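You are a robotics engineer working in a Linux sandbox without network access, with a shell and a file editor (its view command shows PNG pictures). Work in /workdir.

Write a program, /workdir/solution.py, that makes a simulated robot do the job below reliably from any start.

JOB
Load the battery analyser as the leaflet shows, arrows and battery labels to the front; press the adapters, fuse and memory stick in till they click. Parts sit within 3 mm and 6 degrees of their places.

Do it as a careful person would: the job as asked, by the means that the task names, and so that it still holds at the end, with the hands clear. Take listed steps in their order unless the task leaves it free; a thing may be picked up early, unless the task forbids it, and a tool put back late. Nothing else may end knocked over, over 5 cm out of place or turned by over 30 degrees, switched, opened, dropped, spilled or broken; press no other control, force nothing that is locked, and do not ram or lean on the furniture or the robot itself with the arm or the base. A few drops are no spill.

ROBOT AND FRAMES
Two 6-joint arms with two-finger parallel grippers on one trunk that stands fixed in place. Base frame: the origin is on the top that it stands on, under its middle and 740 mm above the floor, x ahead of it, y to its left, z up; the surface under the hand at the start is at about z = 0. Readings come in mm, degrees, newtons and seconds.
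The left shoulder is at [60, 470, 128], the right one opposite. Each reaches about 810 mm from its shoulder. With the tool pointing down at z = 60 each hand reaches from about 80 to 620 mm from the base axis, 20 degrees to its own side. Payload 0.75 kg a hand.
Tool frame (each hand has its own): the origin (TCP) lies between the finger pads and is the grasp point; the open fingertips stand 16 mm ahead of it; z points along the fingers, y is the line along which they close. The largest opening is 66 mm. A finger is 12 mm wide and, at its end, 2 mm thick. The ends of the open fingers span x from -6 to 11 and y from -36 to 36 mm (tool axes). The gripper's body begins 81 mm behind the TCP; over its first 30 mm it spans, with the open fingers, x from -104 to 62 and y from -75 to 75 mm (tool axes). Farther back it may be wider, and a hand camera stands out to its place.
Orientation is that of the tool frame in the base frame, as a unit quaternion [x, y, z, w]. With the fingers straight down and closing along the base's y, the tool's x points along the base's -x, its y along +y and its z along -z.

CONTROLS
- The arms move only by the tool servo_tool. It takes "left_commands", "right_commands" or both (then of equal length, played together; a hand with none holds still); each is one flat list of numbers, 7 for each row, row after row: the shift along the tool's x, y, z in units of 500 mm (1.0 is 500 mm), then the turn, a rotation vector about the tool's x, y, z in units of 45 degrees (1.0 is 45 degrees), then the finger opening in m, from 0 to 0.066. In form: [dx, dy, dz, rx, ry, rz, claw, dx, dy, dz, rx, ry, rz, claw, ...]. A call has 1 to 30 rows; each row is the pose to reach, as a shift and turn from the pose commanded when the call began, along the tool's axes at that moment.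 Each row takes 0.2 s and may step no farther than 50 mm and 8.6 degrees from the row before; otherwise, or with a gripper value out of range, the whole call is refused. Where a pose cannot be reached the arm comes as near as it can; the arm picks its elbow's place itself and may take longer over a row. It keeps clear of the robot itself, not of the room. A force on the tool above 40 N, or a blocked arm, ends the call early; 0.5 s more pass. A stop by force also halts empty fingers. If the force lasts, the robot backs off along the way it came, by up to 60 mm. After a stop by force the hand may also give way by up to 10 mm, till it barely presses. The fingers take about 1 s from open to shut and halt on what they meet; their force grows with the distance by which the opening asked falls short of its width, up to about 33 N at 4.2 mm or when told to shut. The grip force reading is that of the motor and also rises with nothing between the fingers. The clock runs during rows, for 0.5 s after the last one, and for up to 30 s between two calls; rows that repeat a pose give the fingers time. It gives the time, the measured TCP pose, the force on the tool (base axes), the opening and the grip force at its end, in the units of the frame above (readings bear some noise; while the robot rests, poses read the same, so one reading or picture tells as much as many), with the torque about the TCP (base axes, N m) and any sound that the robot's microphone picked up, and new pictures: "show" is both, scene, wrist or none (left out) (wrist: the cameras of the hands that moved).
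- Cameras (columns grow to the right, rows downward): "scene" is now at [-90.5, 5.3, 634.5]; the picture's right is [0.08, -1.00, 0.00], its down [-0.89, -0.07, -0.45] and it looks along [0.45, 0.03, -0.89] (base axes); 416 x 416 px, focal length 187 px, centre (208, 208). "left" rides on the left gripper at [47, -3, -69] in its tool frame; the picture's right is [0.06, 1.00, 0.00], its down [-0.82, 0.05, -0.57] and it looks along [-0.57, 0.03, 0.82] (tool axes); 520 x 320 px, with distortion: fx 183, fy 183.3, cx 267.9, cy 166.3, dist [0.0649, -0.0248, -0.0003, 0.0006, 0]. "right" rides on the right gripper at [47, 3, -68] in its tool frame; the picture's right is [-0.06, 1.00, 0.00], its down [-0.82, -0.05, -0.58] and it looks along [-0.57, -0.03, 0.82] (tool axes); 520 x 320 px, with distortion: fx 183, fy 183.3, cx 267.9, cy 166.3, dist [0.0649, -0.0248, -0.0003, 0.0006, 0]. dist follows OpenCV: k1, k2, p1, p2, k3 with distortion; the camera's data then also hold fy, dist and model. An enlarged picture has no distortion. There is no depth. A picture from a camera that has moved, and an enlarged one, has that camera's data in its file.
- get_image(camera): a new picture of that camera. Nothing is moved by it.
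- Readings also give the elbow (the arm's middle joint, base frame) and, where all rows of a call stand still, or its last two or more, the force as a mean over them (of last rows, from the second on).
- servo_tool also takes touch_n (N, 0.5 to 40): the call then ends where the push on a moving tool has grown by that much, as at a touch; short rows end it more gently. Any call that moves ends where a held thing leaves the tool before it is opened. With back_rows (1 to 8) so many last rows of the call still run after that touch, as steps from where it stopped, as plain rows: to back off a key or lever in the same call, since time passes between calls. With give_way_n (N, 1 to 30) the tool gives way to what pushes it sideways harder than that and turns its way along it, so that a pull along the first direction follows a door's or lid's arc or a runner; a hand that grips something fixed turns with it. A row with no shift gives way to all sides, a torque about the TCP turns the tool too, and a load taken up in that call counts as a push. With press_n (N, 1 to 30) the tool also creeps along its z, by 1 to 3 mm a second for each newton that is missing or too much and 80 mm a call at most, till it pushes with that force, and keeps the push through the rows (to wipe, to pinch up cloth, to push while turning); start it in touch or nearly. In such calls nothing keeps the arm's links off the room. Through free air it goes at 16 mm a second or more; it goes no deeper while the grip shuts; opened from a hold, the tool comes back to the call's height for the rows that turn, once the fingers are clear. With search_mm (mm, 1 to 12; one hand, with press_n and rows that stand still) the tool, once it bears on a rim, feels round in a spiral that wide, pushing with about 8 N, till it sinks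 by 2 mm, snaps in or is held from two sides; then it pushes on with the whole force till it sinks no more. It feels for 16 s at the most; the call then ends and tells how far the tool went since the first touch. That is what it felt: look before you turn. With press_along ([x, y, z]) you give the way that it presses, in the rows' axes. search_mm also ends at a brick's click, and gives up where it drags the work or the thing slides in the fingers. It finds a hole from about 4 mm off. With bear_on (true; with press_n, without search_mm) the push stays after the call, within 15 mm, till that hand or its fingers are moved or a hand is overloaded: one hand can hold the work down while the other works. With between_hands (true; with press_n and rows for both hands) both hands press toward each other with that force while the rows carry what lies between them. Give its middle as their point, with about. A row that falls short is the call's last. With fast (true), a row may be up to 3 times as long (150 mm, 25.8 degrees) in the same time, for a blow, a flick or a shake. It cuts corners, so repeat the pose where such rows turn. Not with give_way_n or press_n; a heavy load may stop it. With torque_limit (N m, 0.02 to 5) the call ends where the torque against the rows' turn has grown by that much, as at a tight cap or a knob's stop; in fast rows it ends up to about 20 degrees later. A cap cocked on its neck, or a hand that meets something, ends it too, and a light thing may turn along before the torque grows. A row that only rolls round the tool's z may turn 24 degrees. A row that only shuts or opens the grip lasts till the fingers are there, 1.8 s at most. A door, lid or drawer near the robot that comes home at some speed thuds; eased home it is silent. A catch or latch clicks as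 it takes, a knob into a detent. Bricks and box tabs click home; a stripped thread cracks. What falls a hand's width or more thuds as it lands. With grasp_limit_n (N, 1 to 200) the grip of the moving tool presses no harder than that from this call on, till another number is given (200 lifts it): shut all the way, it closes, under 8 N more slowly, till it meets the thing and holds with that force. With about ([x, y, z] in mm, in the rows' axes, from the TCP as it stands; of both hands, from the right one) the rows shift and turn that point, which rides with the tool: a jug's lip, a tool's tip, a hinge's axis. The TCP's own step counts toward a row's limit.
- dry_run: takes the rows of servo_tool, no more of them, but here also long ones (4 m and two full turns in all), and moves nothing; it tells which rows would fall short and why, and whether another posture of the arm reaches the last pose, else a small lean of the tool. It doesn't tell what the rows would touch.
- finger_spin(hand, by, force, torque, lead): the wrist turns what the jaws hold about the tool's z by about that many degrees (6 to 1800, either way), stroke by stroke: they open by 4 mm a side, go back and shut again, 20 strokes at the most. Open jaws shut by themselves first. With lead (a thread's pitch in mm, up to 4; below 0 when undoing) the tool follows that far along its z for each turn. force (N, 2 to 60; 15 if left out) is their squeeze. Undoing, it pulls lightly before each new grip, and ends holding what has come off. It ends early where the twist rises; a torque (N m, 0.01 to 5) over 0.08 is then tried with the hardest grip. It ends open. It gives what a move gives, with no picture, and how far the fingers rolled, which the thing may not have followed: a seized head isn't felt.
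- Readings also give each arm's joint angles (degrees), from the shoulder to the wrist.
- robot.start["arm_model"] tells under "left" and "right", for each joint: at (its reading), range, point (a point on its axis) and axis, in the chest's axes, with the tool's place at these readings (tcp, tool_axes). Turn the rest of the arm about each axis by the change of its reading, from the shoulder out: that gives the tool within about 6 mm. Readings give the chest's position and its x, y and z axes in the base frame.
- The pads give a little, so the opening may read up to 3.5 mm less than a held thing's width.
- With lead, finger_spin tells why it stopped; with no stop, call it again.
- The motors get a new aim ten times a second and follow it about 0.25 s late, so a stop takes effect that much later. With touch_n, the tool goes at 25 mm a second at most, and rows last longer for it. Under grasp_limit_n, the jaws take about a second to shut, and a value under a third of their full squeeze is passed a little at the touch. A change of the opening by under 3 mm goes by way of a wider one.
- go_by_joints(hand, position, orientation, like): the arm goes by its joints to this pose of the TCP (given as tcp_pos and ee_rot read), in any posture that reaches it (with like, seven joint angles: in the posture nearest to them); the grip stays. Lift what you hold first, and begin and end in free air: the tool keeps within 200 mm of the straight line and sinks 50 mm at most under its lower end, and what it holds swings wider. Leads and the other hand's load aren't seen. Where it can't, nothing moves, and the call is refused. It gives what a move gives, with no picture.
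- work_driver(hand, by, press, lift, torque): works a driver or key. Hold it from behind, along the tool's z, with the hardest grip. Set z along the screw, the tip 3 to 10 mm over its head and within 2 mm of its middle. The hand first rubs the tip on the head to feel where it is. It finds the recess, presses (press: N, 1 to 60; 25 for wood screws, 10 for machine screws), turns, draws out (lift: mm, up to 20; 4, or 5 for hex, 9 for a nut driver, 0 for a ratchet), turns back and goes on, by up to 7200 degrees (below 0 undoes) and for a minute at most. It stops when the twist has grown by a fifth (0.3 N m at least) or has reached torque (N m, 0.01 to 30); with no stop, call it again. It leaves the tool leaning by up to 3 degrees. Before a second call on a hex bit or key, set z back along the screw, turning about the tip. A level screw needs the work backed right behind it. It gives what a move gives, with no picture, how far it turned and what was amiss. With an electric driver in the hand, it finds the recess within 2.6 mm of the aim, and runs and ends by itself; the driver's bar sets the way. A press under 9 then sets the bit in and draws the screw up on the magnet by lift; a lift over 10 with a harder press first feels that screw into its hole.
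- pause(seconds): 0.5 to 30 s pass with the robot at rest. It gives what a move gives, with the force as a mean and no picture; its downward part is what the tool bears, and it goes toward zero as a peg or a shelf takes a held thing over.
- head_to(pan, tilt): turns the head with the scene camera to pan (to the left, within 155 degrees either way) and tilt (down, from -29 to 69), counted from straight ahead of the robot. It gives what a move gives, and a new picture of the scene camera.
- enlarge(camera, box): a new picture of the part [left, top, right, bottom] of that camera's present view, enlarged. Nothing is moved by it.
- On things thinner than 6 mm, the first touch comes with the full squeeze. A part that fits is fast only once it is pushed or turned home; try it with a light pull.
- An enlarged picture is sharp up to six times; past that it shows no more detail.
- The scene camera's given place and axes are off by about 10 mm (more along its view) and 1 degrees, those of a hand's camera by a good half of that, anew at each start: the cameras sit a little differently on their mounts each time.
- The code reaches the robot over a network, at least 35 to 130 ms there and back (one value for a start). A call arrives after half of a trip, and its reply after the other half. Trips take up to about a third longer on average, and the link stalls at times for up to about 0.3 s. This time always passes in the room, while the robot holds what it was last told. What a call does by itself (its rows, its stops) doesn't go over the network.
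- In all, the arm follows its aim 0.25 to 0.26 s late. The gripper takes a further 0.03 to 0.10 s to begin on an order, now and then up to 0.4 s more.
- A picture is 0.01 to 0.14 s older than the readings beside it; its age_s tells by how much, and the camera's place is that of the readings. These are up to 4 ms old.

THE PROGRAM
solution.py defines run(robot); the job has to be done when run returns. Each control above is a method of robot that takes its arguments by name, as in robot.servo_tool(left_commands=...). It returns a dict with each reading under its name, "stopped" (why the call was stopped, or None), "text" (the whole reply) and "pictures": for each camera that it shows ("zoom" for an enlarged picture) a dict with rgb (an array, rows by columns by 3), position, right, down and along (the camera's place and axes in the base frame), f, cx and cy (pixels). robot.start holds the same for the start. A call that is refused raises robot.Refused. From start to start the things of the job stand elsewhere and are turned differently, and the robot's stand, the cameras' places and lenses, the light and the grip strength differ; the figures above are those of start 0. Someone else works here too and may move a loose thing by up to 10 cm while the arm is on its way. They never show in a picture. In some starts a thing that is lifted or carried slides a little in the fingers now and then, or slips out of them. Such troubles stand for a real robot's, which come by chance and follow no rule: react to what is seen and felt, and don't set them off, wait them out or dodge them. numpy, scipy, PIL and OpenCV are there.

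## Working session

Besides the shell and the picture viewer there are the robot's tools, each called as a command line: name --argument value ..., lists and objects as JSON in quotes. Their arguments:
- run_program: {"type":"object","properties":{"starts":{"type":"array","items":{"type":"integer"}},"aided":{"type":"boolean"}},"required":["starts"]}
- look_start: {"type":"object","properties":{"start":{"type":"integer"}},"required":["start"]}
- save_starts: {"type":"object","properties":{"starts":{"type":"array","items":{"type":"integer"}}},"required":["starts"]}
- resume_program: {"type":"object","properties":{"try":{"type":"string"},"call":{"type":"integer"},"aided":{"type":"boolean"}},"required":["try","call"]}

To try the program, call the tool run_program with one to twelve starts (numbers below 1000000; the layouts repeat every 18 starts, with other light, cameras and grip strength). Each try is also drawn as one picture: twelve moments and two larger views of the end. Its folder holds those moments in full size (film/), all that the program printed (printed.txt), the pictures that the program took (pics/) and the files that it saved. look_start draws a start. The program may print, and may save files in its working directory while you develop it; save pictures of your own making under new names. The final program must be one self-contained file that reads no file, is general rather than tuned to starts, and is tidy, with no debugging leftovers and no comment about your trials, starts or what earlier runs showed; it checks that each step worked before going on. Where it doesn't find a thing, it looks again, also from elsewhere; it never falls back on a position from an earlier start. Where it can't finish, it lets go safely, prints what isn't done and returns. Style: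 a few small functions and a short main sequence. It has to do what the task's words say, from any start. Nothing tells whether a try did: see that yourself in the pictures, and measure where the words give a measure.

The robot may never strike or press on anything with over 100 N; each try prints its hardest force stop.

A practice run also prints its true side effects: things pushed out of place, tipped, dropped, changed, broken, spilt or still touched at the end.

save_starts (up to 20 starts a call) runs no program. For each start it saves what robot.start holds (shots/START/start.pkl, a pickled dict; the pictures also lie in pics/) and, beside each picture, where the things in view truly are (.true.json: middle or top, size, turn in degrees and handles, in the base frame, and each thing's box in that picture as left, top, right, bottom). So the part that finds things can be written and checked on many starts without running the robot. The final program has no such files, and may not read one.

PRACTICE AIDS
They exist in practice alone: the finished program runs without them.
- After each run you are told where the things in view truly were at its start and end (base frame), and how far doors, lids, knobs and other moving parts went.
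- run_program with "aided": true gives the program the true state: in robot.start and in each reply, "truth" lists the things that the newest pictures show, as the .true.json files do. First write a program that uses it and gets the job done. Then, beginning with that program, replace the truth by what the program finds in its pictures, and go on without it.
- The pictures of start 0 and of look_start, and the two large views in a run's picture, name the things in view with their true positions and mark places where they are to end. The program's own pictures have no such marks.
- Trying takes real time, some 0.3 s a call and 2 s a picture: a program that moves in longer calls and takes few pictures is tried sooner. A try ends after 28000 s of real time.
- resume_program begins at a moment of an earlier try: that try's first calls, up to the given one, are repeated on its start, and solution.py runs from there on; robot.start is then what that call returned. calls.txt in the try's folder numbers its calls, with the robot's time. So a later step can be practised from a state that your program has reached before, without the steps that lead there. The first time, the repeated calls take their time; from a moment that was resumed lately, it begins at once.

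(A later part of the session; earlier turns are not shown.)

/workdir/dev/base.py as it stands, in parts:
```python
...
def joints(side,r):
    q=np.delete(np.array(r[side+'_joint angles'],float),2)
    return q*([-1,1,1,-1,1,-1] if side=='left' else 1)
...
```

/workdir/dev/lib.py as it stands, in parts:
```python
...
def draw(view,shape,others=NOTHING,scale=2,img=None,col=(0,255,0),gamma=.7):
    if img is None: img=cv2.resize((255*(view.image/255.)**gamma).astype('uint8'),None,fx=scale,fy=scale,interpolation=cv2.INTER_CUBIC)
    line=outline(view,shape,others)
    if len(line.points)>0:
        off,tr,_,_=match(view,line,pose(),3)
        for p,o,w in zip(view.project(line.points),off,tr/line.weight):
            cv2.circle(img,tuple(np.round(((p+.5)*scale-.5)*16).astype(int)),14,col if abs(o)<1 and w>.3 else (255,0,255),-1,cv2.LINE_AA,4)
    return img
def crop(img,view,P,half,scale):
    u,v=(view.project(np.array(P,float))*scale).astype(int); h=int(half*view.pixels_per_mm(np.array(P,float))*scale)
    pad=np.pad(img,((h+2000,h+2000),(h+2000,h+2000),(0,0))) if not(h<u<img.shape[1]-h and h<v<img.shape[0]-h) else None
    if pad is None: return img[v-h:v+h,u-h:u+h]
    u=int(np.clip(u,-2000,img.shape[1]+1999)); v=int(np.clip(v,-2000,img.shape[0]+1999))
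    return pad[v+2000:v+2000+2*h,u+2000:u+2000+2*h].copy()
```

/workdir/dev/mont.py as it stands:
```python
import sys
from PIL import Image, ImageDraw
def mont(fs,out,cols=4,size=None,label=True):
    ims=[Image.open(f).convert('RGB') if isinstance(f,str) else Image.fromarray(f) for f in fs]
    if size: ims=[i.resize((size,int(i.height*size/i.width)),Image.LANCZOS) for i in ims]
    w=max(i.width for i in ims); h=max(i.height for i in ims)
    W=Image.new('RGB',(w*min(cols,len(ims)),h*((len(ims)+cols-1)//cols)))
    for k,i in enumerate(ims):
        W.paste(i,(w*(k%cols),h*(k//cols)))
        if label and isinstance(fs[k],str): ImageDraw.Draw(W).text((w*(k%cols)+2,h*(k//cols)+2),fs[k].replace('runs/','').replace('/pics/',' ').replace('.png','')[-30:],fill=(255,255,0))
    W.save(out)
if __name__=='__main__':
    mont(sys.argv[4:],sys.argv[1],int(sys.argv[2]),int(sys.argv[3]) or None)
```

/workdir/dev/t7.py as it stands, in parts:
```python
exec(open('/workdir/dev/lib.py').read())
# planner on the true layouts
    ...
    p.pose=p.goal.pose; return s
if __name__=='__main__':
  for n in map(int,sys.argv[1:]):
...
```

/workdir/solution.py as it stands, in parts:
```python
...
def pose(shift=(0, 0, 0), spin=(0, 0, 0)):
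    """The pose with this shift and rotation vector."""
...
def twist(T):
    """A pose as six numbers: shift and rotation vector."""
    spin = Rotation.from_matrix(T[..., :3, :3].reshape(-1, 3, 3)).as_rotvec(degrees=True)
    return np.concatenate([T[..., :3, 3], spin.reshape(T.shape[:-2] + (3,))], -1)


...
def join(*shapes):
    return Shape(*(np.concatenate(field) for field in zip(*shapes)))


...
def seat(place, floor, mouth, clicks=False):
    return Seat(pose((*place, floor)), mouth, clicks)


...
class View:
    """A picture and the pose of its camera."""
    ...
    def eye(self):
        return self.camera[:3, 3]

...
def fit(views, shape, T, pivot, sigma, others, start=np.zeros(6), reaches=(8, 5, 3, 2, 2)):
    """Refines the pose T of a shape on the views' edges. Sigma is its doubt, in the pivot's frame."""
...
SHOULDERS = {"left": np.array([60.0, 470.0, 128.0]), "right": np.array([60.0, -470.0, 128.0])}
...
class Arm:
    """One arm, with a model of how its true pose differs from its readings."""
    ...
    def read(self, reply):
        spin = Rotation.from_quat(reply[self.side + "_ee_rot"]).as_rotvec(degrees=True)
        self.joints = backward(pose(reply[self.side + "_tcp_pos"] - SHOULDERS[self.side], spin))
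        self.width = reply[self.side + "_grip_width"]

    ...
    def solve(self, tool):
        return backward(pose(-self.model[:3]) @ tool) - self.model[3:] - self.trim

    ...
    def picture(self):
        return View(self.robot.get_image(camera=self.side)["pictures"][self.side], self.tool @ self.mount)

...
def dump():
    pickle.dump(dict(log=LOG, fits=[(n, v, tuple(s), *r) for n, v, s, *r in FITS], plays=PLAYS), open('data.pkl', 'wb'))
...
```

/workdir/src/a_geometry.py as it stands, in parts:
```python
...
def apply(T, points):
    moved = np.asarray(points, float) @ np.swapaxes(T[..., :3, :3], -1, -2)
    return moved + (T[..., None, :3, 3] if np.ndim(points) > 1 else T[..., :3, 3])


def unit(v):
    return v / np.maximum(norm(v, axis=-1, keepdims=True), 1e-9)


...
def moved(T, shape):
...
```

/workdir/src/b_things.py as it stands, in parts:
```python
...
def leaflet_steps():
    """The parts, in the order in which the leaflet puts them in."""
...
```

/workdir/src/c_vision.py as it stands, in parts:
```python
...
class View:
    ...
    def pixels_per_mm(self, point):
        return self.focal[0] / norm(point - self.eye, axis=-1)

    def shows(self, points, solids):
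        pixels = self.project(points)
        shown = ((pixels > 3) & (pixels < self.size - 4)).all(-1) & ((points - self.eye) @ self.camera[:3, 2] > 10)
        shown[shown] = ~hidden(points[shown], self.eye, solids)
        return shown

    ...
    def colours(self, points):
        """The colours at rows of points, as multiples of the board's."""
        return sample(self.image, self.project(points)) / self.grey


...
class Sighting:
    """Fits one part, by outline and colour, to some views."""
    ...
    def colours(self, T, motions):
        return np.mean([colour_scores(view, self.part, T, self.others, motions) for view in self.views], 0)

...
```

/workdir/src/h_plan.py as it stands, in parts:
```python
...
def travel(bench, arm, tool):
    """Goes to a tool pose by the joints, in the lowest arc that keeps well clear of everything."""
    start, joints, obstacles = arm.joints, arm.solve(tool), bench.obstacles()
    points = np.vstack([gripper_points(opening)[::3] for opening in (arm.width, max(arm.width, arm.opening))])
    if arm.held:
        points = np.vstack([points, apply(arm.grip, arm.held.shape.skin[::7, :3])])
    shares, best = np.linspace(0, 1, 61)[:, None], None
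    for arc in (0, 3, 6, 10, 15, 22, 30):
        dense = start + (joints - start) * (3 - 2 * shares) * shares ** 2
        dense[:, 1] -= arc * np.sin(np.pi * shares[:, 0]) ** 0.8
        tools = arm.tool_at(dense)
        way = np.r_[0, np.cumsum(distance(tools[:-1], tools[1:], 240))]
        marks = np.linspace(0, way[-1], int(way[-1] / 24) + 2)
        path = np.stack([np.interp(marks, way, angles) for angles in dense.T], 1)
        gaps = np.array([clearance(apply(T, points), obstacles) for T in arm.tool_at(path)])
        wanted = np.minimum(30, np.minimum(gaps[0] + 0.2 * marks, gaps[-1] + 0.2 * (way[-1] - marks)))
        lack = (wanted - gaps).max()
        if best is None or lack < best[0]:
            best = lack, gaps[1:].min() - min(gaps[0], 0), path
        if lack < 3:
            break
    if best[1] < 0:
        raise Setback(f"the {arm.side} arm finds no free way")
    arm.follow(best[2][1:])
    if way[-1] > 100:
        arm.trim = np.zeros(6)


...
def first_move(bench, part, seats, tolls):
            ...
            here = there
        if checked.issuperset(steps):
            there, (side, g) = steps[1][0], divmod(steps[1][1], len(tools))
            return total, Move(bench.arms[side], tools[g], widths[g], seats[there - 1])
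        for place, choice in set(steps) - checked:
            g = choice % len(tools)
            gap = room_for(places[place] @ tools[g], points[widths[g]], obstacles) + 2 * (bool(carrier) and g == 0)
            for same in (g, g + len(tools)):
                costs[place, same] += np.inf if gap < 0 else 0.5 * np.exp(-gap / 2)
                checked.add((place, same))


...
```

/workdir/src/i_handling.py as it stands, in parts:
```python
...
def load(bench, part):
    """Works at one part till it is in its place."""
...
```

View /workdir/runs/012_start13/pics/000_scene.png

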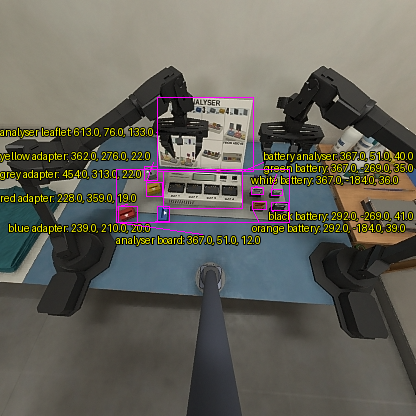

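```bash
cd /workdir && python3 - <<'EOF'
import re
p='src/h_plan.py'; s=open(p).read()
s=s.replace("costs[place, same] += np.inf if gap < 0 else 0.5 * np.exp(-gap / 2)","costs[place, same] += np.inf if gap < -3.5 else 0.5 * np.exp(-gap / 2) + 2 * max(-gap, 0)")
s=s.replace("    if best[1] < 0:\n","    if best[1] < -3.5:\n")
open(p,'w').write(s)
EOF
python3 dev/t7.py 13 0 17 5
cat > dev/dbg.py <<'EOF'


# ================= debugging wrappers (never part of the final program)
import pickle, time, traceback
np.set_printoptions(precision=1, suppress=True, linewidth=200)
LOG, FITS, QUAL, PLAYS, NOTES = [], [], [], [], []
class Spy:
    def __init__(s, robot): s.r = robot; s.start = robot.start; s.Refused = robot.Refused; s.n = 0; s.truth = {}; s.last = None; s.t = 0; s.note(robot.start)
    def note(s, reply):
        s.fresh = {t['name']: t for t in reply.get('truth') or []}; s.truth.update(s.fresh); s.t = reply.get('time_s', s.t)
    def __getattr__(s, name):
        def call(**kw):
            s.n += 1
            try: reply = getattr(s.r, name)(**kw)
            except s.r.Refused as e:
                print('REFUSED', s.n, name, e); raise
            s.note(reply); s.last = reply
            LOG.append((name, kw, {k: v for k, v in reply.items() if k != 'pictures'}))
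            if name == 'servo_tool':
                side = 'left' if 'left_commands' in kw else 'right'
                extra = [l for l in reply['text'].split('\n') if not l.startswith(('time_s', 'left', 'right', 'chest', 'head', 'truth'))]
                opts = {k: v for k, v in kw.items() if 'commands' not in k and k != 'press_along'}
                if opts or extra or reply['stopped']:
                    print(f'   #{s.n}', side, opts, 'F', reply[side + '_force'], 'w', reply[side + '_grip_width'], reply['stopped'], extra)
            return reply
        return call
def true_pose(spy, name):
    t = spy.truth[name]; a = spy.truth['battery analyser']['centre']
    return pose(np.array(t['centre']) - [a[0], a[1], 0], Z * (t['yaw'] + 90))
def tell(part, T):
    if T is None: return 'None'
    s = f'{twist(T @ part.middle)}'
    if part.name in SPY.truth and 'battery analyser' in SPY.truth: s += f" true {twist(true_pose(SPY, part.name))[[0, 1, 2, 5]]} tilt {SPY.truth[part.name]['tilt']}"
    return s
_search = search
def search(views, shape, T, pivot, sigma, others, twists, blur):
    f = _search(views, shape, T, pivot, sigma, others, twists, blur); QUAL.append(f'a{f.quality:.2f}'); return f
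_best = Sighting.best
def best(self, guesses, sigma, twists, pivot=None):
    f = _best(self, guesses, sigma, twists, pivot); QUAL.append(f'{f.quality:.2f}/{f.extent:.0f}')
    FITS.append(dict(n=SPY.n, part=self.part.name, views=[keep_view(v) for v in self.views], guesses=np.array(guesses), sigma=sigma, twists=twists, pivot=pivot, others=self.others, pose=f.pose, quality=f.quality, extent=f.extent,
                     truth=(true_pose(SPY, self.part.name), SPY.truth[self.part.name]['tilt']) if self.part.name in SPY.truth else None))
    return f
Sighting.best = best
VIEWS = []
def keep_view(v):
    if not hasattr(v, 'index'):
        v.index = len(VIEWS); VIEWS.append(dict(jpg=cv2.imencode('.jpg', v.raw.clip(0, 255).astype('uint8'), [cv2.IMWRITE_JPEG_QUALITY, 95])[1], **{k: getattr(v, k) for k in ('camera', 'grey', 'size', 'focal', 'centre', 'lens')}))
    return v.index
_vinit = View.__init__
def _vi(self, picture, *a): _vinit(self, picture, *a); self.raw = picture['rgb']
View.__init__ = _vi
def wrap(name, after):
    inner = globals()[name]
    def outer(*a, **k):
        QUAL.clear(); out = 'raised'
        try: out = inner(*a, **k)
        finally: after(out, *a)
        return out
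    globals()[name] = outer
def q(): return ' '.join(QUAL)
wrap('look_at', lambda o, b, arm, part, *r: print(f' #{SPY.n} look_at', q(), tell(part, part.pose)))
wrap('look_in_hand', lambda o, b, arm, *r: print(f' #{SPY.n} in_hand', q(), tell(arm.held, arm.tool @ arm.grip), 'w', arm.width))
def _plan(m, b, part):
    if m == 'raised': return
    here = part.pose if part.pose is not None else m.arm.tool @ m.arm.grip
    print(f'#{SPY.n} t={SPY.t:.0f} PLAN', part.name, m.arm.side, 'w', m.width, 'z', (here @ m.grasp)[:3, 2].round(2).tolist(), '->', twist(m.seat.pose), 'z', (m.seat.pose @ m.grasp)[:3, 2].round(2).tolist(), 'q', m.arm.solve(m.seat.pose @ m.grasp).round())
wrap('plan', _plan)
wrap('calibrate', lambda o, b, arm: print(f'#{SPY.n} calibrate', arm.side, q(), arm.model, twist(arm.mount)))
wrap('find_camera_mount', lambda o, b, arm: print(f'#{SPY.n} mount', q(), o))
wrap('find_analyser', lambda o, b, pan: print(f'#{SPY.n} analyser', q(), b.arms[0].guess[:3] - SHOULDERS['left']))
def _survey(o, b):
    print(f'#{SPY.n} t={SPY.t:.0f} survey', q())
    for p in b.parts:
        if not p.done: print('     ', p.name, tell(p, p.pose))
wrap('survey', _survey)
_play = Arm.play
def _p(self, path, **o):
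    a = (self.side, self.joints.copy(), self.sense.copy(), np.array(path), o); r = _play(self, path, **o); PLAYS.append((SPY.n, *a, self.joints.copy(), r['stopped']))
    if o and self.held: print('      part at', twist(self.tool @ self.grip))
    return r
Arm.play = _p
_run = run
def run(robot):
    global SPY
    SPY = Spy(robot); t0 = time.process_time()
    try: _run(SPY)
    except Exception: traceback.print_exc(file=__import__('sys').stdout)
    finally:
        pickle.dump(dict(log=LOG, fits=FITS, plays=PLAYS, views=VIEWS), open('data.pkl', 'wb'))
        print(f'END calls {SPY.n} t {SPY.t:.0f} cpu {time.process_time() - t0:.0f}' + '\n' * 30)
EOF
cat > dev/mk.sh <<'EOF'
#!/bin/bash
cd /workdir
if [ "$1" = dbg ]; then cat src/[a-y]_*.py dev/dbg.py > solution.py; else cat src/[a-y]_*.py > solution.py; fi
python3 -c "import ast;ast.parse(open('solution.py').read())" && wc -l solution.py
EOF
chmod +x dev/mk.sh; dev/mk.sh dbg; df -h /workdir | tail -1; du -sh runs; rm dev/cal1.pkl
```

```text
13  l40:0>0c0.1 | l40:0>0c0.2 | l40:5>5c0.3 | l40:15>15c1.0 | r6:45>45c5.1 | r6:25>25c2.3 | r6:10>10c0.5 | r6:0>0c0.1 | l9:20>20c8.9 | r9:5>5c0.1
0  l40:0>0c0.3 | l40:0>0c0.2 | l40:10>10c0.7 | l40:20>20c1.5 | r6:25>25c2.0 | r6:10>10c0.7 | r6:0>0c0.1 | r6:0>0c0.1 | r29:30>60c11.0[[-330. -153.   14.] 7s] r9:0>0c0.4 | r9:0>0c0.0
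17  l40:5>5c0.3 | l40:0>0c0.2 | l40:5>5c0.2 | l40:15>15c1.0 | r6:20>20c1.4 | r6:5>5c0.4 | r6:0>0c0.1 | r6:0>0c0.1 | r9:30>60c8.4 | r9:0>0c0.0
5  l40:0>0c0.2 | l58:0>0c1.2 | l40:10>10c0.5 | l40:20>20c1.7 | r6:25>25c2.0 | r6:10>10c0.7 | r6:0>0c0.1 | r6:0>0c0.1 | r9:0>0c0.2 | r9:0>0c0.0
1316 solution.py
/dev/vda        252G  2.1G   80G   3% /
581M	runs
```

run_program --starts '[10]' --aided true

```text
start 10: the program ran to its end; ended at 402 s after 262 calls; force stops 0; side effects: ba cell white is still touched; picture: runs/013_start10/film.png
truly, at the start (base frame, mm): white battery middle [317.0, -234.0, 36.0], turned -90.0 degrees; black battery middle [242.0, -319.0, 41.0], turned -90.0 degrees; green battery middle [317.0, -319.0, 35.0], turned -90.0 degrees; orange battery middle [242.0, -234.0, 39.0], turned -90.0 degrees; blue adapter middle [355.0, 245.0, 22.0], turned 165.0 degrees; red adapter middle [432.0, 324.0, 22.0], turned -29.0 degrees; yellow adapter middle [345.0, 369.0, 22.0], turned -121.0 degrees; grey adapter middle [167.0, 241.0, 18.0], turned 151.0 degrees; memory stick middle [392.0, -234.0, 34.0], turned -90.0 degrees; blade fuse middle [284.0, -392.0, 14.0], turned 144.0 degrees; battery analyser middle [317.0, 1.0, 40.0], turned -90.0 degrees; analyser board middle [317.0, 1.0, 12.0], turned -90.0 degrees; analyser leaflet middle [576.0, -23.0, 133.0], turned -92.0 degrees
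truly, at the end (base frame, mm): white battery middle [340.0, -439.0, 251.0], turned 0.0 degrees; black battery middle [242.0, -319.0, 41.0], turned -90.0 degrees; green battery middle [317.0, -319.0, 35.0], turned -90.0 degrees; orange battery middle [242.0, -234.0, 39.0], turned -90.0 degrees; blue adapter middle [295.0, 113.0, 74.0], turned -90.0 degrees; red adapter middle [295.0, 38.0, 74.0], turned -90.0 degrees; yellow adapter middle [295.0, -37.0, 74.0], turned -90.0 degrees; grey adapter middle [295.0, -112.0, 74.0], turned -90.0 degrees; memory stick middle [392.0, -235.0, 34.0], turned -90.0 degrees; blade fuse middle [284.0, -392.0, 14.0], turned 144.0 degrees
F [-2.2, 5.8, 22.0] w 38.9 None ['heard: snap']
      part at [ -21.8 -113.3   60.8   -1.8   -0.9   -0. ]
   #213 left {'press_n': 1} F [-9.8, 21.9, 3.2] w 38.9 None []
      part at [ -21.8 -113.4   61.    -1.5   -0.7    0.1]
 #217 look_at a0.84 0.68/177 [ -21.9 -112.1   72.7    1.4   -2.3    0.4] true [ -22. -112.   74.    0.] tilt 1
#217 t=328 PLAN white battery right w 6.0 z [-0.0, 0.42, -0.91] -> [-22.  112.5  72.    0.    0.    0. ] z [-0.0, 0.42, -0.91] q [ 64.  43.  47.  12.  69. 155.]
 #222 look_at a0.82 0.88/30 [   0.2 -235.1   36.     1.1    1.3   -0.1] true [   0. -235.   36.    0.] tilt 0
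 #226 look_at a0.78 0.93/33 [   0.7 -234.8   36.2    0.8    1.8   -0.3] true [   0. -235.   36.    0.] tilt 0
#230 t=352 PLAN white battery right w 5.7 z [-0.03, 0.44, -0.9] -> [-22.  112.5  72.    0.    0.    0. ] z [-0.0, 0.42, -0.91] q [ 64.  42.  49.  12.  67. 154.]
 #235 in_hand a0.86 0.49/126 0.53/88 [-18.5 114.1 144.8   0.6  -1.5   0.5] true [-19. 115. 145.   0.] tilt 1 w 4.7
 #241 in_hand a0.85 0.48/124 0.51/87 [-22.5 113.1 117.2  -0.5   0.8  -0.2] true [-23. 114. 118.  -1.] tilt 1 w 4.7
 #246 in_hand a0.85 0.47/123 0.44/123 [-22.8 112.7 122.    0.7  -0.3   0.4] true [-23. 114. 123.  -1.] tilt 0 w 4.7
 #251 in_hand a0.85 0.45/104 0.45/100 [-22.  112.5 114.4  -1.    0.1  -0.6] true [-22. 114. 121.  -1.] tilt 1 w 4.7
   #252 right {'press_n': 5} F [6.9, 14.0, 8.4] w 4.7 None []
      part at [-21.4 111.9  80.5   0.1  -0.5  -0.6]
   #253 right {'press_n': 9} F [3.5, 4.6, 12.5] w 4.7 None []
      part at [-20.9 112.3  80.3   0.9  -0.8  -0.6]
white battery: it does not go home
#254 t=383 PLAN white battery right w 5.7 z [0.01, 0.44, -0.9] -> [-22.  112.5  72.    0.    0.    0. ] z [-0.0, 0.45, -0.89] q [ 64.  42.  48.  13.  68. 154.]
 #259 in_hand a0.83 0.41/131 0.53/93 [ -23.5  113.3  144.     0.4 -179.2   -0.7] true [-23. 115. 144.   0.] tilt 0 w 4.7
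white battery: no grasp leads to its place
white battery: no grasp leads to its place
white battery: no grasp leads to its place
white battery: no grasp leads to its place
white battery: no grasp leads to its place
white battery: no grasp leads to its place
white battery: no grasp leads to its place
white battery: no grasp leads to its place
white battery: no grasp leads to its place
white battery: no grasp leads to its place
the white battery is given up
not done: white battery, black battery, green battery, orange battery, blade fuse, memory stick
END calls 262 t 402 cpu 129
```

```bash
cd /workdir && head -70 runs/013_start10/printed.txt | cut -c1-220
cat > dev/show.py <<'EOF'
exec(open('/workdir/dev/lib.py').read())
# show.py RUN [call numbers...]: the fits of a run
def load_run(run):
    d=pickle.load(open(glob.glob(f'/workdir/runs/{run}*/data.pkl')[0],'rb')); return d
def view_of(d,i):
    r=d['views'][i]; v=View(dict(rgb=cv2.imdecode(r['jpg'],1),f=1,cx=0,cy=0),r['camera'],r['grey'])
    v.focal,v.centre,v.lens=r['focal'],r['centre'],r['lens']; return v
PARTS={p.name:p for p in leaflet_steps()}
def tile(d,f,T=None,half=55,px=330):
    out=[];p=PARTS[f['part']];T=f['pose'] if T is None else T
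    for i in f['views']:
        v=view_of(d,i); c=(T@p.middle)[:3,3]; sc=float(np.clip(px/2/half/v.pixels_per_mm(c),0.5,5))
        im=draw(v,moved(T,p.shape),f['others'],scale=sc)
        im=cv2.resize(crop(im,v,c,half,sc),(px,px))
        cv2.putText(im,f"#{f['n']} {f['quality']:.2f}",(4,16),0,.5,(255,255,0),1); out.append(im)
    return out
def sheet(ims,name,cols=4):
    ims=ims+[np.zeros_like(ims[0])]*(-len(ims)%cols)
    cv2.imwrite(name,np.vstack([np.hstack(ims[i:i+cols]) for i in range(0,len(ims),cols)])[...,::-1])
if __name__=='__main__':
    d=load_run(sys.argv[1]); ns=list(map(int,sys.argv[2:])); ims=[]
    for n in ns:
        fs=[f for f in d['fits'] if f['n']==n]
        for f in fs[:2]: ims+=tile(d,f)
    sheet(ims,'/workdir/view/a.png')
EOF
python3 dev/show.py 013 235 246 251
```

```text
#3 mount a0.97 True
#6 mount a0.92 True
#10 analyser a0.93 a0.63 [-314.4  -19.9    0. ]
#20 calibrate left a0.70 a0.97 a0.80 a0.84 [-256.3  470.3  128.1    0.6   -0.3    0.1   -2.2   -0.1   -0.9] [ 49.9  -1.8 -69.5 -27.8 -26.3  83.5]
#30 calibrate right a0.88 a0.93 a0.83 a0.84 [-259.  -474.5  127.7    0.7    0.1   -0.    -0.9   -1.5   -2.3] [ 42.9   7.9 -74.5 -26.3 -29.   90. ]
#39 t=57 survey 0.64/48 0.81/67 0.71/41 0.76/56 0.14/21 0.73/18 0.87/92 0.87/92 0.82/89 0.82/89 0.88/82 0.88/82 0.77/105 0.81/105 0.62/23 0.64/22
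      blue adapter [  37.   243.3   23.     1.     0.2 -104.8] true [  38.  244.   22. -105.] tilt 0
      red adapter [114.1 322.1  22.7   0.2  -0.9  61. ] true [115. 323.  22.  61.] tilt 0
      yellow adapter [ 27.3 367.2  22.5   0.7  -0.7 -31.1] true [ 28. 368.  22. -31.] tilt 0
      grey adapter [-148.8  240.4   15.8    8.6   -4.4 -118. ] true [-150.  240.   18. -119.] tilt 7
      white battery [   0. -235.   36.    0.    0.    0.] true [   0. -235.   36.    0.] tilt 0
      black battery [ -75. -320.   41.    0.    0.    0.] true [ -75. -320.   41.    0.] tilt 0
      green battery [   0.  -320.    34.5    0.     0.     0. ] true [   0. -320.   35.    0.] tilt 0
      orange battery [ -75.  -235.    38.5    0.     0.     0. ] true [ -75. -235.   39.    0.] tilt 0
      blade fuse [ -32.6 -392.5   14.    -1.8   -0.7   52.9] true [ -33. -393.   14. -126.] tilt 0
      memory stick [  75. -235.   34.    0.    0.    0.] true [  75. -235.   34.    0.] tilt 0
#39 t=57 PLAN blue adapter left w 40.0 z [0.01, 0.01, -1.0] -> [-22.  112.5  60.    0.    0.    0. ] z [0.0, 0.0, -1.0] q [ -57.   17.   94.    2.   69. -146.]
 #42 look_at a0.87 0.63/185 0.63/185 0.63/185 [  37.7  243.7   24.    -0.2    0.2 -104.7] true [  38.  244.   22. -105.] tilt 0
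 #46 look_at a0.00 0.57/188 [  37.3  243.5   23.8    0.8    0.4 -104.8] true [  38.  244.   22. -105.] tilt 0
#50 t=88 PLAN blue adapter left w 39.8 z [0.0, 0.02, -1.0] -> [-22.  112.5  60.    0.    0.    0. ] z [0.0, 0.0, -1.0] q [ -57.   17.   94.    2.   69. -146.]
 #55 in_hand a0.82 0.53/268 0.53/268 [-21.1 112.8 106.5   0.5   0.    0.4] true [-21. 114. 106.   1.] tilt 1 w 38.8
 #61 in_hand a0.87 0.54/266 0.53/266 [-21.  112.4  88.7   0.1   0.3   0.1] true [-21. 113.  88.   0.] tilt 2 w 38.8
 #66 in_hand a0.88 0.54/266 0.53/266 [-22.  113.7  87.2   0.4   0.   -0.1] true [-22. 115.  86.   0.] tilt 2 w 38.8
 #71 in_hand a0.84 0.53/266 0.53/266 [-22.3 111.8  87.6   0.   -0.1   0.2] true [-22. 113.  87.   0.] tilt 2 w 38.8
   #72 left {'press_n': 5} F [-0.4, -0.2, 8.2] w 38.8 None []
      part at [-21.8 112.   66.5   0.   -0.3   0.2]
   #73 left {'press_n': 20} F [-2.4, 2.1, 22.3] w 38.8 None ['heard: snap']
      part at [-21.5 110.8  60.2  -0.5  -0.5   0.3]
   #74 left {'press_n': 1} F [-3.0, 2.5, 1.3] w 38.8 None []
      part at [-21.6 110.9  60.4  -0.2  -0.4   0.2]
 #78 look_at a0.80 0.65/164 [-22.2 111.8  74.    1.   -1.    0.2] true [-22. 112.  74.   0.] tilt 1
#78 t=120 PLAN red adapter left w 40.0 z [0.01, 0.01, -1.0] -> [-22.   37.5  60.    0.    0.    0. ] z [-0.0, -0.0, -1.0] q [-62.  30.  73.   2.  77.  29.]
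 #81 look_at a0.00 0.53/196 0.38/105 0.57/104 [114.6 323.8  23.8   0.3  -0.2  61.2] true [115. 323.  22.  61.] tilt 0
 #85 look_at a0.00 0.44/200 [114.7 323.6  23.7   0.4  -0.1  61.1] true [115. 323.  22.  61.] tilt 0
#89 t=140 PLAN red adapter left w 39.7 z [-0.0, 0.01, -1.0] -> [-22.   37.5  60.    0.    0.    0. ] z [-0.0, -0.0, -1.0] q [-62.  31.  72.   2.  77.  29.]
 #94 in_hand a0.85 0.51/253 0.51/253 [-20.5  36.5 102.   -0.   -1.6   0.8] true [-20.  36. 102.   1.] tilt 0 w 38.7
#94 t=146 PLAN red adapter left w 39.7 z [0.0, -0.01, -1.0] -> [-22.   37.5  60.    0.    0.    0. ] z [-0.03, -0.01, -1.0] q [-62.  31.  70.   1.  79.  30.]
 #99 in_hand a0.86 0.48/253 0.48/252 [-20.9  38.4 105.9  -0.1   0.5  -0.1] true [-20.  38. 107.   0.] tilt 2 w 38.7
 #105 in_hand a0.83 0.51/249 0.51/249 [-22.7  36.8  88.    0.2   0.3  -0.7] true [-22.  36.  88.  -1.] tilt 1 w 38.7
 #110 in_hand a0.81 0.50/250 0.50/251 [-21.6  37.8  88.6  -0.1   0.3   0.3] true [-21.  37.  89.   0.] tilt 1 w 38.7
   #111 left {'press_n': 5} F [0.6, -2.9, 7.9] w 38.7 None []
      part at [-22.1  37.8  64.7  -0.2   0.4   0.2]
   #112 left {'press_n': 20} F [-2.6, 2.0, 22.9] w 38.7 None ['heard: snap']
      part at [-21.7  37.6  59.3  -1.   -0.1   0.2]
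   #113 left {'press_n': 1} F [-8.2, 13.4, 1.4] w 38.7 None []
      part at [-21.9  37.7  59.5  -0.4   0.3   0.3]
 #117 look_at a0.87 0.44/177 [-22.5  38.3  73.6   0.7  -0.8   0.2] true [-22.  37.  74.   0.] tilt 0
#117 t=174 PLAN yellow adapter left w 40.0 z [-0.08, -0.14, -0.99] -> [-22.  -37.5  60.    0.    0.    0. ] z [-0.0, -0.17, -0.98] q [-64.  40.  57.  -2.  76.  28.]
 #120 look_at a0.70 0.52/185 0.52/185 0.52/185 [ 28.8 369.8  23.6  -0.1  -0.3 -30.5] true [ 28. 368.  22. -31.] tilt 0
 #124 look_at a0.78 0.41/192 [ 28.8 369.8  23.6  -0.1  -0.3 -30.5] true [ 28. 368.  22. -31.] tilt 0
yellow adapter: it is not where it was seen
#135 t=196 survey 0.85/84 0.85/87 0.80/105 0.64/48 0.82/67 0.70/41 0.75/56 0.63/22 0.73/18
      yellow adapter None
      grey adapter [-148.8  240.4   15.8    8.6   -4.4 -118. ] true [-150.  239.   18. -119.] tilt 7
      white battery [   0. -235.   36.    0.    0.    0.] true [   0. -235.   36.    0.] tilt 0
      black battery [ -75. -320.   41.    0.    0.    0.] true [ -75. -320.   41.    0.] tilt 0
      green battery [   0.  -320.    34.5    0.     0.     0. ] true [   0. -320.   35.    0.] tilt 0
      orange battery [ -75.  -235.    38.5    0.     0.     0. ] true [ -75. -235.   39.    0.] tilt 0
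      blade fuse [ -32.6 -392.5   14.    -1.8   -0.7   52.9] true [ -33. -393.   14. -126.] tilt 0
      memory stick [  75. -235.   34.    0.    0.    0.] true [  75. -235.   34.    0.] tilt 0
#140 t=216 PLAN yellow adapter left w 40.0 z [-0.15, -0.04, -0.99] -> [-22.  -37.5  60.    0.    0.    0. ] z [-0.0, -0.09, -1.0] q [-65.  43.  50.   0.  83.  26.]
 #143 look_at a0.82 0.57/186 0.30/95 0.30/95 [ 28.3 369.7  23.4   0.    0.5 -30.5] true [ 28. 368.  22. -31.] tilt 0
#143 t=222 PLAN yellow adapter left w 40.0 z [-0.14, -0.22, -0.97] -> [-22.  -37.5  60.    0.    0.    0. ] z [-0.0, -0.26, -0.97] q [-63.  35.  66.  -5.  66.  30.]
 #146 look_at a0.73 0.55/189 0.55/189 0.55/189 [ 28.3 370.2  23.1  -0.1   0.1 -30.5] true [ 28. 368.  22. -31.] tilt 0
 #150 look_at a0.72 0.45/196 [ 28.5 370.4  22.9  -0.1  -0.1 -30.5] true [ 28. 368.  22. -31.] tilt 0
#154 t=242 PLAN yellow adapter left w 39.8 z [-0.14, -0.22, -0.97] -> [-22.  -37.5  60.    0.    0.    0. ] z [-0.0, -0.26, -0.97] q [-64.  35.  66.  -5.  66.  30.]
 #159 in_hand a0.83 0.53/252 0.53/252 [-20.2 -38.5 106.4   0.8  -0.7   0.5] true [-19. -39. 107.   1.] tilt 1 w 38.8
 #165 in_hand a0.90 0.55/252 0.55/252 [-21.2 -37.7  89.8  -0.5  -0.1  -0.1] true [-21. -38.  90.   0.] tilt 1 w 38.8
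 #170 in_hand a0.89 0.54/251 0.54/251 [-23.7 -36.4  84.4   0.6   0.2   0.1] true [-23. -37.  85.   0.] tilt 1 w 38.8
 #175 in_hand a0.89 0.55/251 0.55/251 [-21.  -38.5  91.3  -0.4  -0.2  -0. ] true [-21. -39.  91.   0.] tilt 0 w 38.8
```

View /workdir/view/a.png

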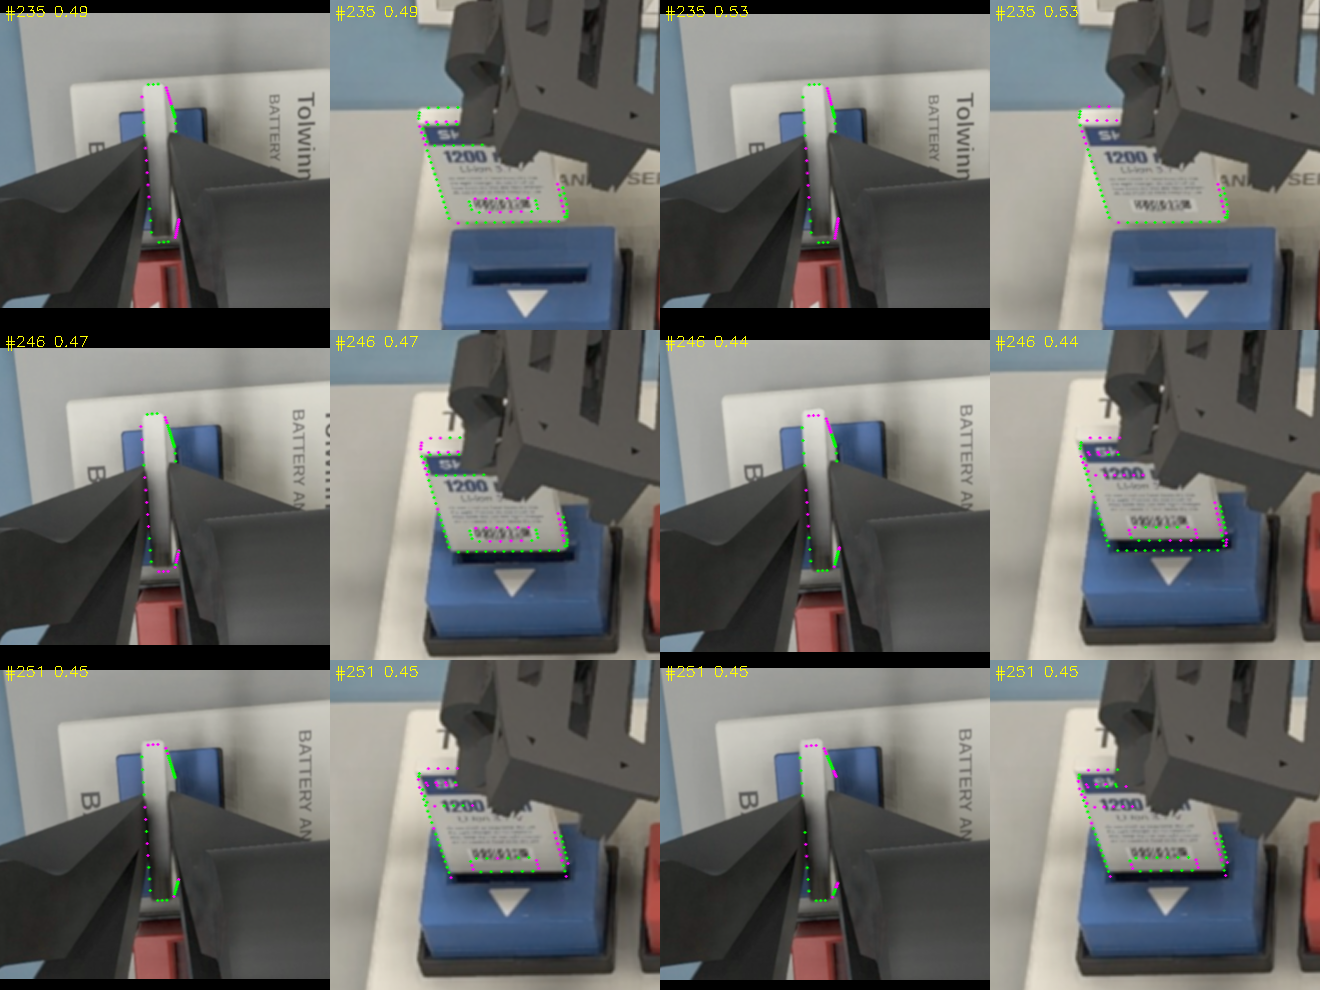

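```bash
cd /workdir && sed -n 70,100p runs/013_start10/printed.txt | cut -c1-200; cat > dev/t9.py <<'EOF'
exec(open('/workdir/dev/show.py').read().split("if __name__")[0])
d=load_run(sys.argv[1]); ims=[]
for n in map(int,sys.argv[2:]):
    f=[f for f in d['fits'] if f['n']==n][0]; p=PARTS[f['part']]
    for i in f['views']:
        v=view_of(d,i); s=Sighting(p,[v],f['others'])
        e=fit([v],p.shape,f['pose'],f['pose'],np.full(6,.01),f['others'],reaches=(2,))
        print(n,p.name,'px/mm %.1f'%v.pixels_per_mm(f['pose'][:3,3]),'edge %.2f ext %.0f'%(e.quality,e.extent),'col',s.colours(f['pose'],pose()[None])[:,0],'grey',v.grey)
    ims+=tile(d,f,half=45,px=440)
sheet(ims,'/workdir/view/a.png',3)
EOF
python3 dev/t9.py 013 42 85 124 110 117 226 246
```

```text
 #175 in_hand a0.89 0.55/251 0.55/251 [-21.  -38.5  91.3  -0.4  -0.2  -0. ] true [-21. -39.  91.   0.] tilt 0 w 38.8
 #180 in_hand a0.90 0.57/251 0.57/251 [-21.5 -37.7  89.1   0.    0.2  -0.1] true [-21. -38.  89.   0.] tilt 1 w 38.8
   #181 left {'press_n': 5} F [-1.6, 0.9, 8.1] w 38.8 None []
      part at [-22.1 -37.3  65.5  -0.    0.3  -0. ]
   #182 left {'press_n': 20} F [-2.8, 7.4, 23.2] w 38.8 None ['heard: snap']
      part at [-21.9 -37.7  59.3  -0.9  -0.2  -0. ]
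   #183 left {'press_n': 1} F [-7.4, 14.1, 3.8] w 38.8 None []
      part at [-22.2 -37.6  59.6  -0.3   0.2  -0.1]
 #187 look_at a0.87 0.66/166 [-22.2 -37.2  73.2  -0.7  -0.3   0.1] true [-22. -38.  74.   0.] tilt 0
#187 t=284 PLAN grey adapter left w 40.0 z [-0.17, 0.17, -0.97] -> [ -22.  -112.5   60.     0.     0.     0. ] z [0.0, -0.34, -0.94] q [ -66.   48.   44.   -7.   71. -153.]
 #190 look_at a0.82 0.78/176 [-149.5  239.1   18.3    7.4   -6.4 -118.3] true [-150.  239.   18. -119.] tilt 7
 #194 look_at a0.00 0.67/177 [-150.   239.6   18.1    7.    -5.8 -118.4] true [-150.  239.   18. -119.] tilt 7
#198 t=301 PLAN grey adapter left w 39.9 z [-0.18, 0.15, -0.97] -> [ -22.  -112.5   60.     0.     0.     0. ] z [0.0, -0.34, -0.94] q [ -66.   48.   45.   -6.   71. -153.]
 #204 in_hand a0.83 0.72/244 0.72/244 [ -23.1 -111.2  105.3   -1.4    0.7    0.4] true [ -23. -112.  106.    0.] tilt 2 w 38.9
 #210 in_hand a0.83 0.67/212 [ -22.2 -112.8   81.6    0.8   -0.2   -0.1] true [ -22. -113.   81.    0.] tilt 1 w 38.9
   #211 left {'press_n': 5} F [5.5, -14.0, 8.8] w 38.9 None []
      part at [ -21.8 -112.6   66.5   -0.1   -0.6   -0.2]
   #212 left {'press_n': 20} F [-2.2, 5.8, 22.0] w 38.9 None ['heard: snap']
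      part at [ -21.8 -113.3   60.8   -1.8   -0.9   -0. ]
   #213 left {'press_n': 1} F [-9.8, 21.9, 3.2] w 38.9 None []
      part at [ -21.8 -113.4   61.    -1.5   -0.7    0.1]
 #217 look_at a0.84 0.68/177 [ -21.9 -112.1   72.7    1.4   -2.3    0.4] true [ -22. -112.   74.    0.] tilt 1
#217 t=328 PLAN white battery right w 6.0 z [-0.0, 0.42, -0.91] -> [-22.  112.5  72.    0.    0.    0. ] z [-0.0, 0.42, -0.91] q [ 64.  43.  47.  12.  69. 155.]
 #222 look_at a0.82 0.88/30 [   0.2 -235.1   36.     1.1    1.3   -0.1] true [   0. -235.   36.    0.] tilt 0
 #226 look_at a0.78 0.93/33 [   0.7 -234.8   36.2    0.8    1.8   -0.3] true [   0. -235.   36.    0.] tilt 0
#230 t=352 PLAN white battery right w 5.7 z [-0.03, 0.44, -0.9] -> [-22.  112.5  72.    0.    0.    0. ] z [-0.0, 0.42, -0.91] q [ 64.  42.  49.  12.  67. 154.]
 #235 in_hand a0.86 0.49/126 0.53/88 [-18.5 114.1 144.8   0.6  -1.5   0.5] true [-19. 115. 145.   0.] tilt 1 w 4.7
 #241 in_hand a0.85 0.48/124 0.51/87 [-22.5 113.1 117.2  -0.5   0.8  -0.2] true [-23. 114. 118.  -1.] tilt 1 w 4.7
 #246 in_hand a0.85 0.47/123 0.44/123 [-22.8 112.7 122.    0.7  -0.3   0.4] true [-23. 114. 123.  -1.] tilt 0 w 4.7
 #251 in_hand a0.85 0.45/104 0.45/100 [-22.  112.5 114.4  -1.    0.1  -0.6] true [-22. 114. 121.  -1.] tilt 1 w 4.7
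   #252 right {'press_n': 5} F [6.9, 14.0, 8.4] w 4.7 None []
42 blue adapter px/mm 2.5 edge 0.79 ext 185 col [0.47 0.  ] grey [97.22 96.42 91.57]
85 red adapter px/mm 2.9 edge 0.75 ext 200 col [0.19 0.  ] grey [125.77 124.25 115.27]
124 yellow adapter px/mm 2.9 edge 0.72 ext 192 col [0.15 0.  ] grey [133.   132.03 122.9 ]
110 red adapter px/mm 3.3 edge 0.66 ext 204 col [0.09 0.  ] grey [133.86 132.28 123.07]
110 red adapter px/mm 1.7 edge 0.73 ext 46 col [0.72 0.  ] grey [148.43 143.94 131.09]
117 red adapter px/mm 2.5 edge 0.69 ext 177 col [0.26 0.  ] grey [144.89 143.95 134.31]
226 white battery px/mm 2.3 edge 0.86 ext 33 col [0.94 0.15] grey [116.61 117.22 112.97]
246 white battery px/mm 2.6 edge 0.46 ext 42 col [0.3  0.16] grey [142.04 143.17 136.44]
246 white battery px/mm 1.7 edge 0.65 ext 82 col [0.75 0.39] grey [151.74 147.59 134.48]
```

View /workdir/view/a.png

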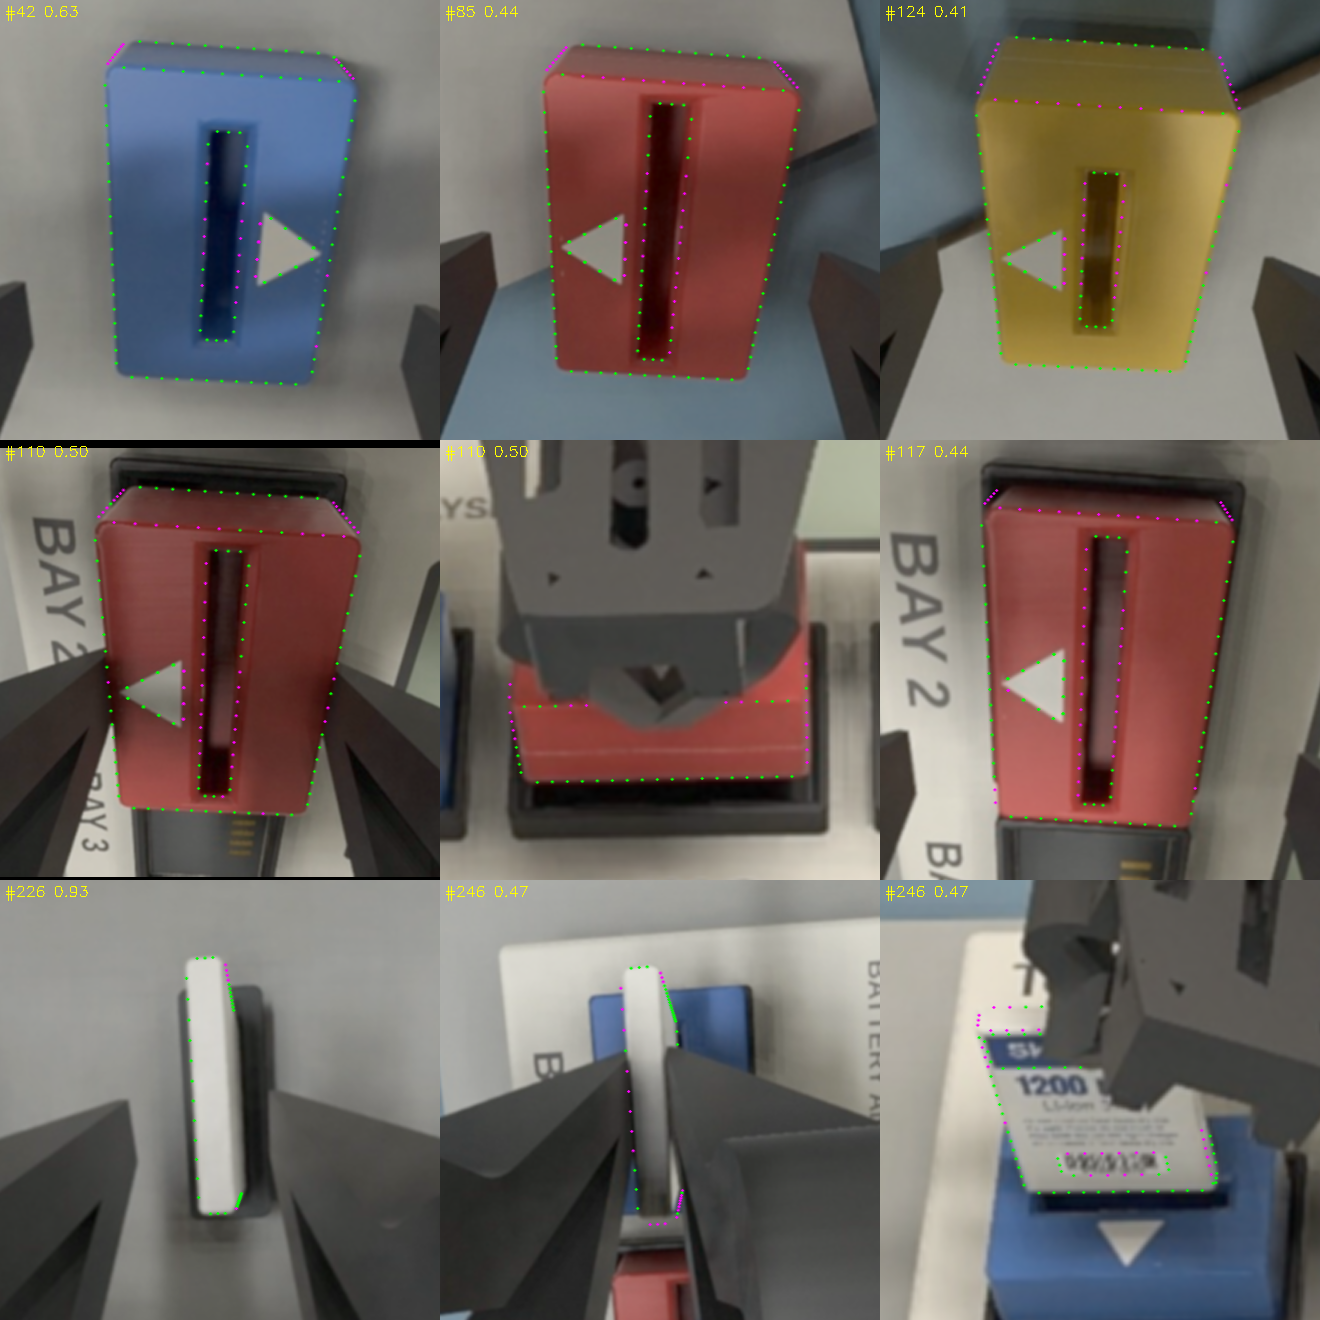

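```bash
cd /workdir && cat > dev/t10.py <<'EOF'
exec(open('/workdir/dev/show.py').read().split("if __name__")[0])
d=load_run(sys.argv[1]); seen=set()
for f in d['fits']:
    p=PARTS[f['part']]
    if (f['n'],p.name) in seen or f['quality']<.4: continue
    seen.add((f['n'],p.name))
    for i in f['views']:
        v=view_of(d,i); T=f['pose']
        pts,nr,col=np.hsplit(p.paint,3); pts=apply(T,pts); nr=nr@T[:3,:3].T
        ok=((unit(v.eye-pts)*nr).sum(1)>.2)&(np.abs(col-p.colour).max(1)<1e-6)
        ok[ok]=v.shows(pts[ok],np.concatenate([f['others'],p.shape.solids@inv(T)]))
        if ok.sum()<10: continue
        c=v.colours(pts[ok][None])[0]
        if np.ptp(p.colour)>.2:
            A=np.c_[p.colour,np.ones(3)]; ab=np.linalg.lstsq(A,c.T,rcond=None)[0]; res=norm(c-(A@ab).T,axis=1)/(norm(c,axis=1)+.15)
            print(f['n'],p.name[:12],'W' if v.eye[2]<400 else 'S','a',np.percentile(ab[0],[10,50,90]),'b',np.percentile(ab[1],[10,50,90]),'res',np.percentile(res,[50,90]))
        else:
            a=c.mean(1)/p.colour.mean(); print(f['n'],p.name[:12],'W' if v.eye[2]<400 else 'S','a',np.percentile(a,[10,50,90]),np.median(c,0))
EOF
python3 dev/t10.py 013 | awk 'NR<=10 || NR%3==0'; ls runs/013_start10/pics | wc -l; ls runs/013_start10/pics | sed -n '1,5p;150,160p'
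```

```text
39 white batter S a [0.41 0.62 1.03] [0.96 0.93 0.94]
39 black batter S a [0.56 0.76 1.22] [0.28 0.3  0.32]
39 green batter S a [0.27 0.41 0.77] b [0.02 0.12 0.42] res [0.   0.01]
39 orange batte S a [0.36 0.53 0.97] b [0.01 0.09 0.29] res [0.01 0.02]
39 memory stick S a [0.24 0.5  0.76] b [0.05 0.11 0.58] res [0.   0.01]
39 blue adapter S a [0.3  0.52 0.93] b [0.04 0.1  0.3 ] res [0.   0.01]
39 red adapter S a [0.28 0.57 0.95] b [0.   0.04 0.29] res [0.01 0.02]
39 yellow adapt S a [0.51 0.78 1.  ] b [-0.08 -0.01  0.26] res [0.02 0.02]
39 grey adapter S a [0.48 0.85 1.07] [0.74 0.78 0.84]
39 blade fuse S a [0.39 0.78 1.04] b [-0.02  0.09  0.23] res [0.02 0.02]
46 blue adapter W a [0.55 0.67 1.04] b [0.07 0.11 0.27] res [0.   0.01]
61 blue adapter W a [0.42 0.63 1.07] b [0.01 0.06 0.19] res [0.   0.01]
66 blue adapter S a [0.31 0.53 0.87] b [0.04 0.08 0.22] res [0.   0.01]
78 blue adapter W a [0.77 1.   1.14] b [0.05 0.11 0.32] res [0.   0.01]
94 red adapter W a [0.3  0.41 0.61] b [-0.02  0.05  0.18] res [0.01 0.02]
99 red adapter S a [0.31 0.61 0.68] b [0.02 0.05 0.12] res [0.   0.01]
110 red adapter W a [0.29 0.4  0.58] b [-0.01  0.05  0.17] res [0.01 0.01]
120 yellow adapt W a [0.23 0.54 0.63] b [0.02 0.13 0.27] res [0.02 0.03]
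135 red adapter S a [0.49 0.74 0.98] b [0.03 0.06 0.2 ] res [0.   0.01]
135 black batter S a [0.56 0.75 1.21] [0.28 0.29 0.32]
135 blade fuse S a [0.37 0.76 1.01] b [-0.03  0.08  0.24] res [0.02 0.03]
143 yellow adapt W a [0.23 0.53 0.66] b [-0.02  0.1   0.23] res [0.02 0.03]
159 yellow adapt W a [0.32 0.43 0.76] b [-0.02  0.04  0.25] res [0.03 0.03]
165 yellow adapt S a [0.32 0.54 0.89] b [-0.    0.04  0.17] res [0.02 0.03]
175 yellow adapt W a [0.27 0.41 0.74] b [-0.02  0.04  0.27] res [0.03 0.04]
180 yellow adapt S a [0.35 0.54 0.84] b [0.   0.04 0.17] res [0.02 0.03]
194 grey adapter W a [0.67 1.04 1.44] [0.92 0.95 1.03]
210 grey adapter W a [0.39 0.77 1.18] [0.69 0.71 0.75]
222 white batter W a [1.14 1.15 1.16] [1.76 1.73 1.73]
235 white batter S a [0.55 0.63 0.68] [0.95 0.96 0.97]
246 white batter W a [0.16 0.41 0.93] [0.63 0.61 0.62]
251 white batter S a [0.04 0.56 0.64] [0.83 0.84 0.88]
306
000_left.json
000_left.png
000_right.json
000_right.png
000_scene.json
141_left.png
142_zoom.json
142_zoom.png
146_scene.json
146_scene.png
147_zoom.json
147_zoom.png
148_zoom.json
148_zoom.png
149_zoom.json
149_zoom.png
```

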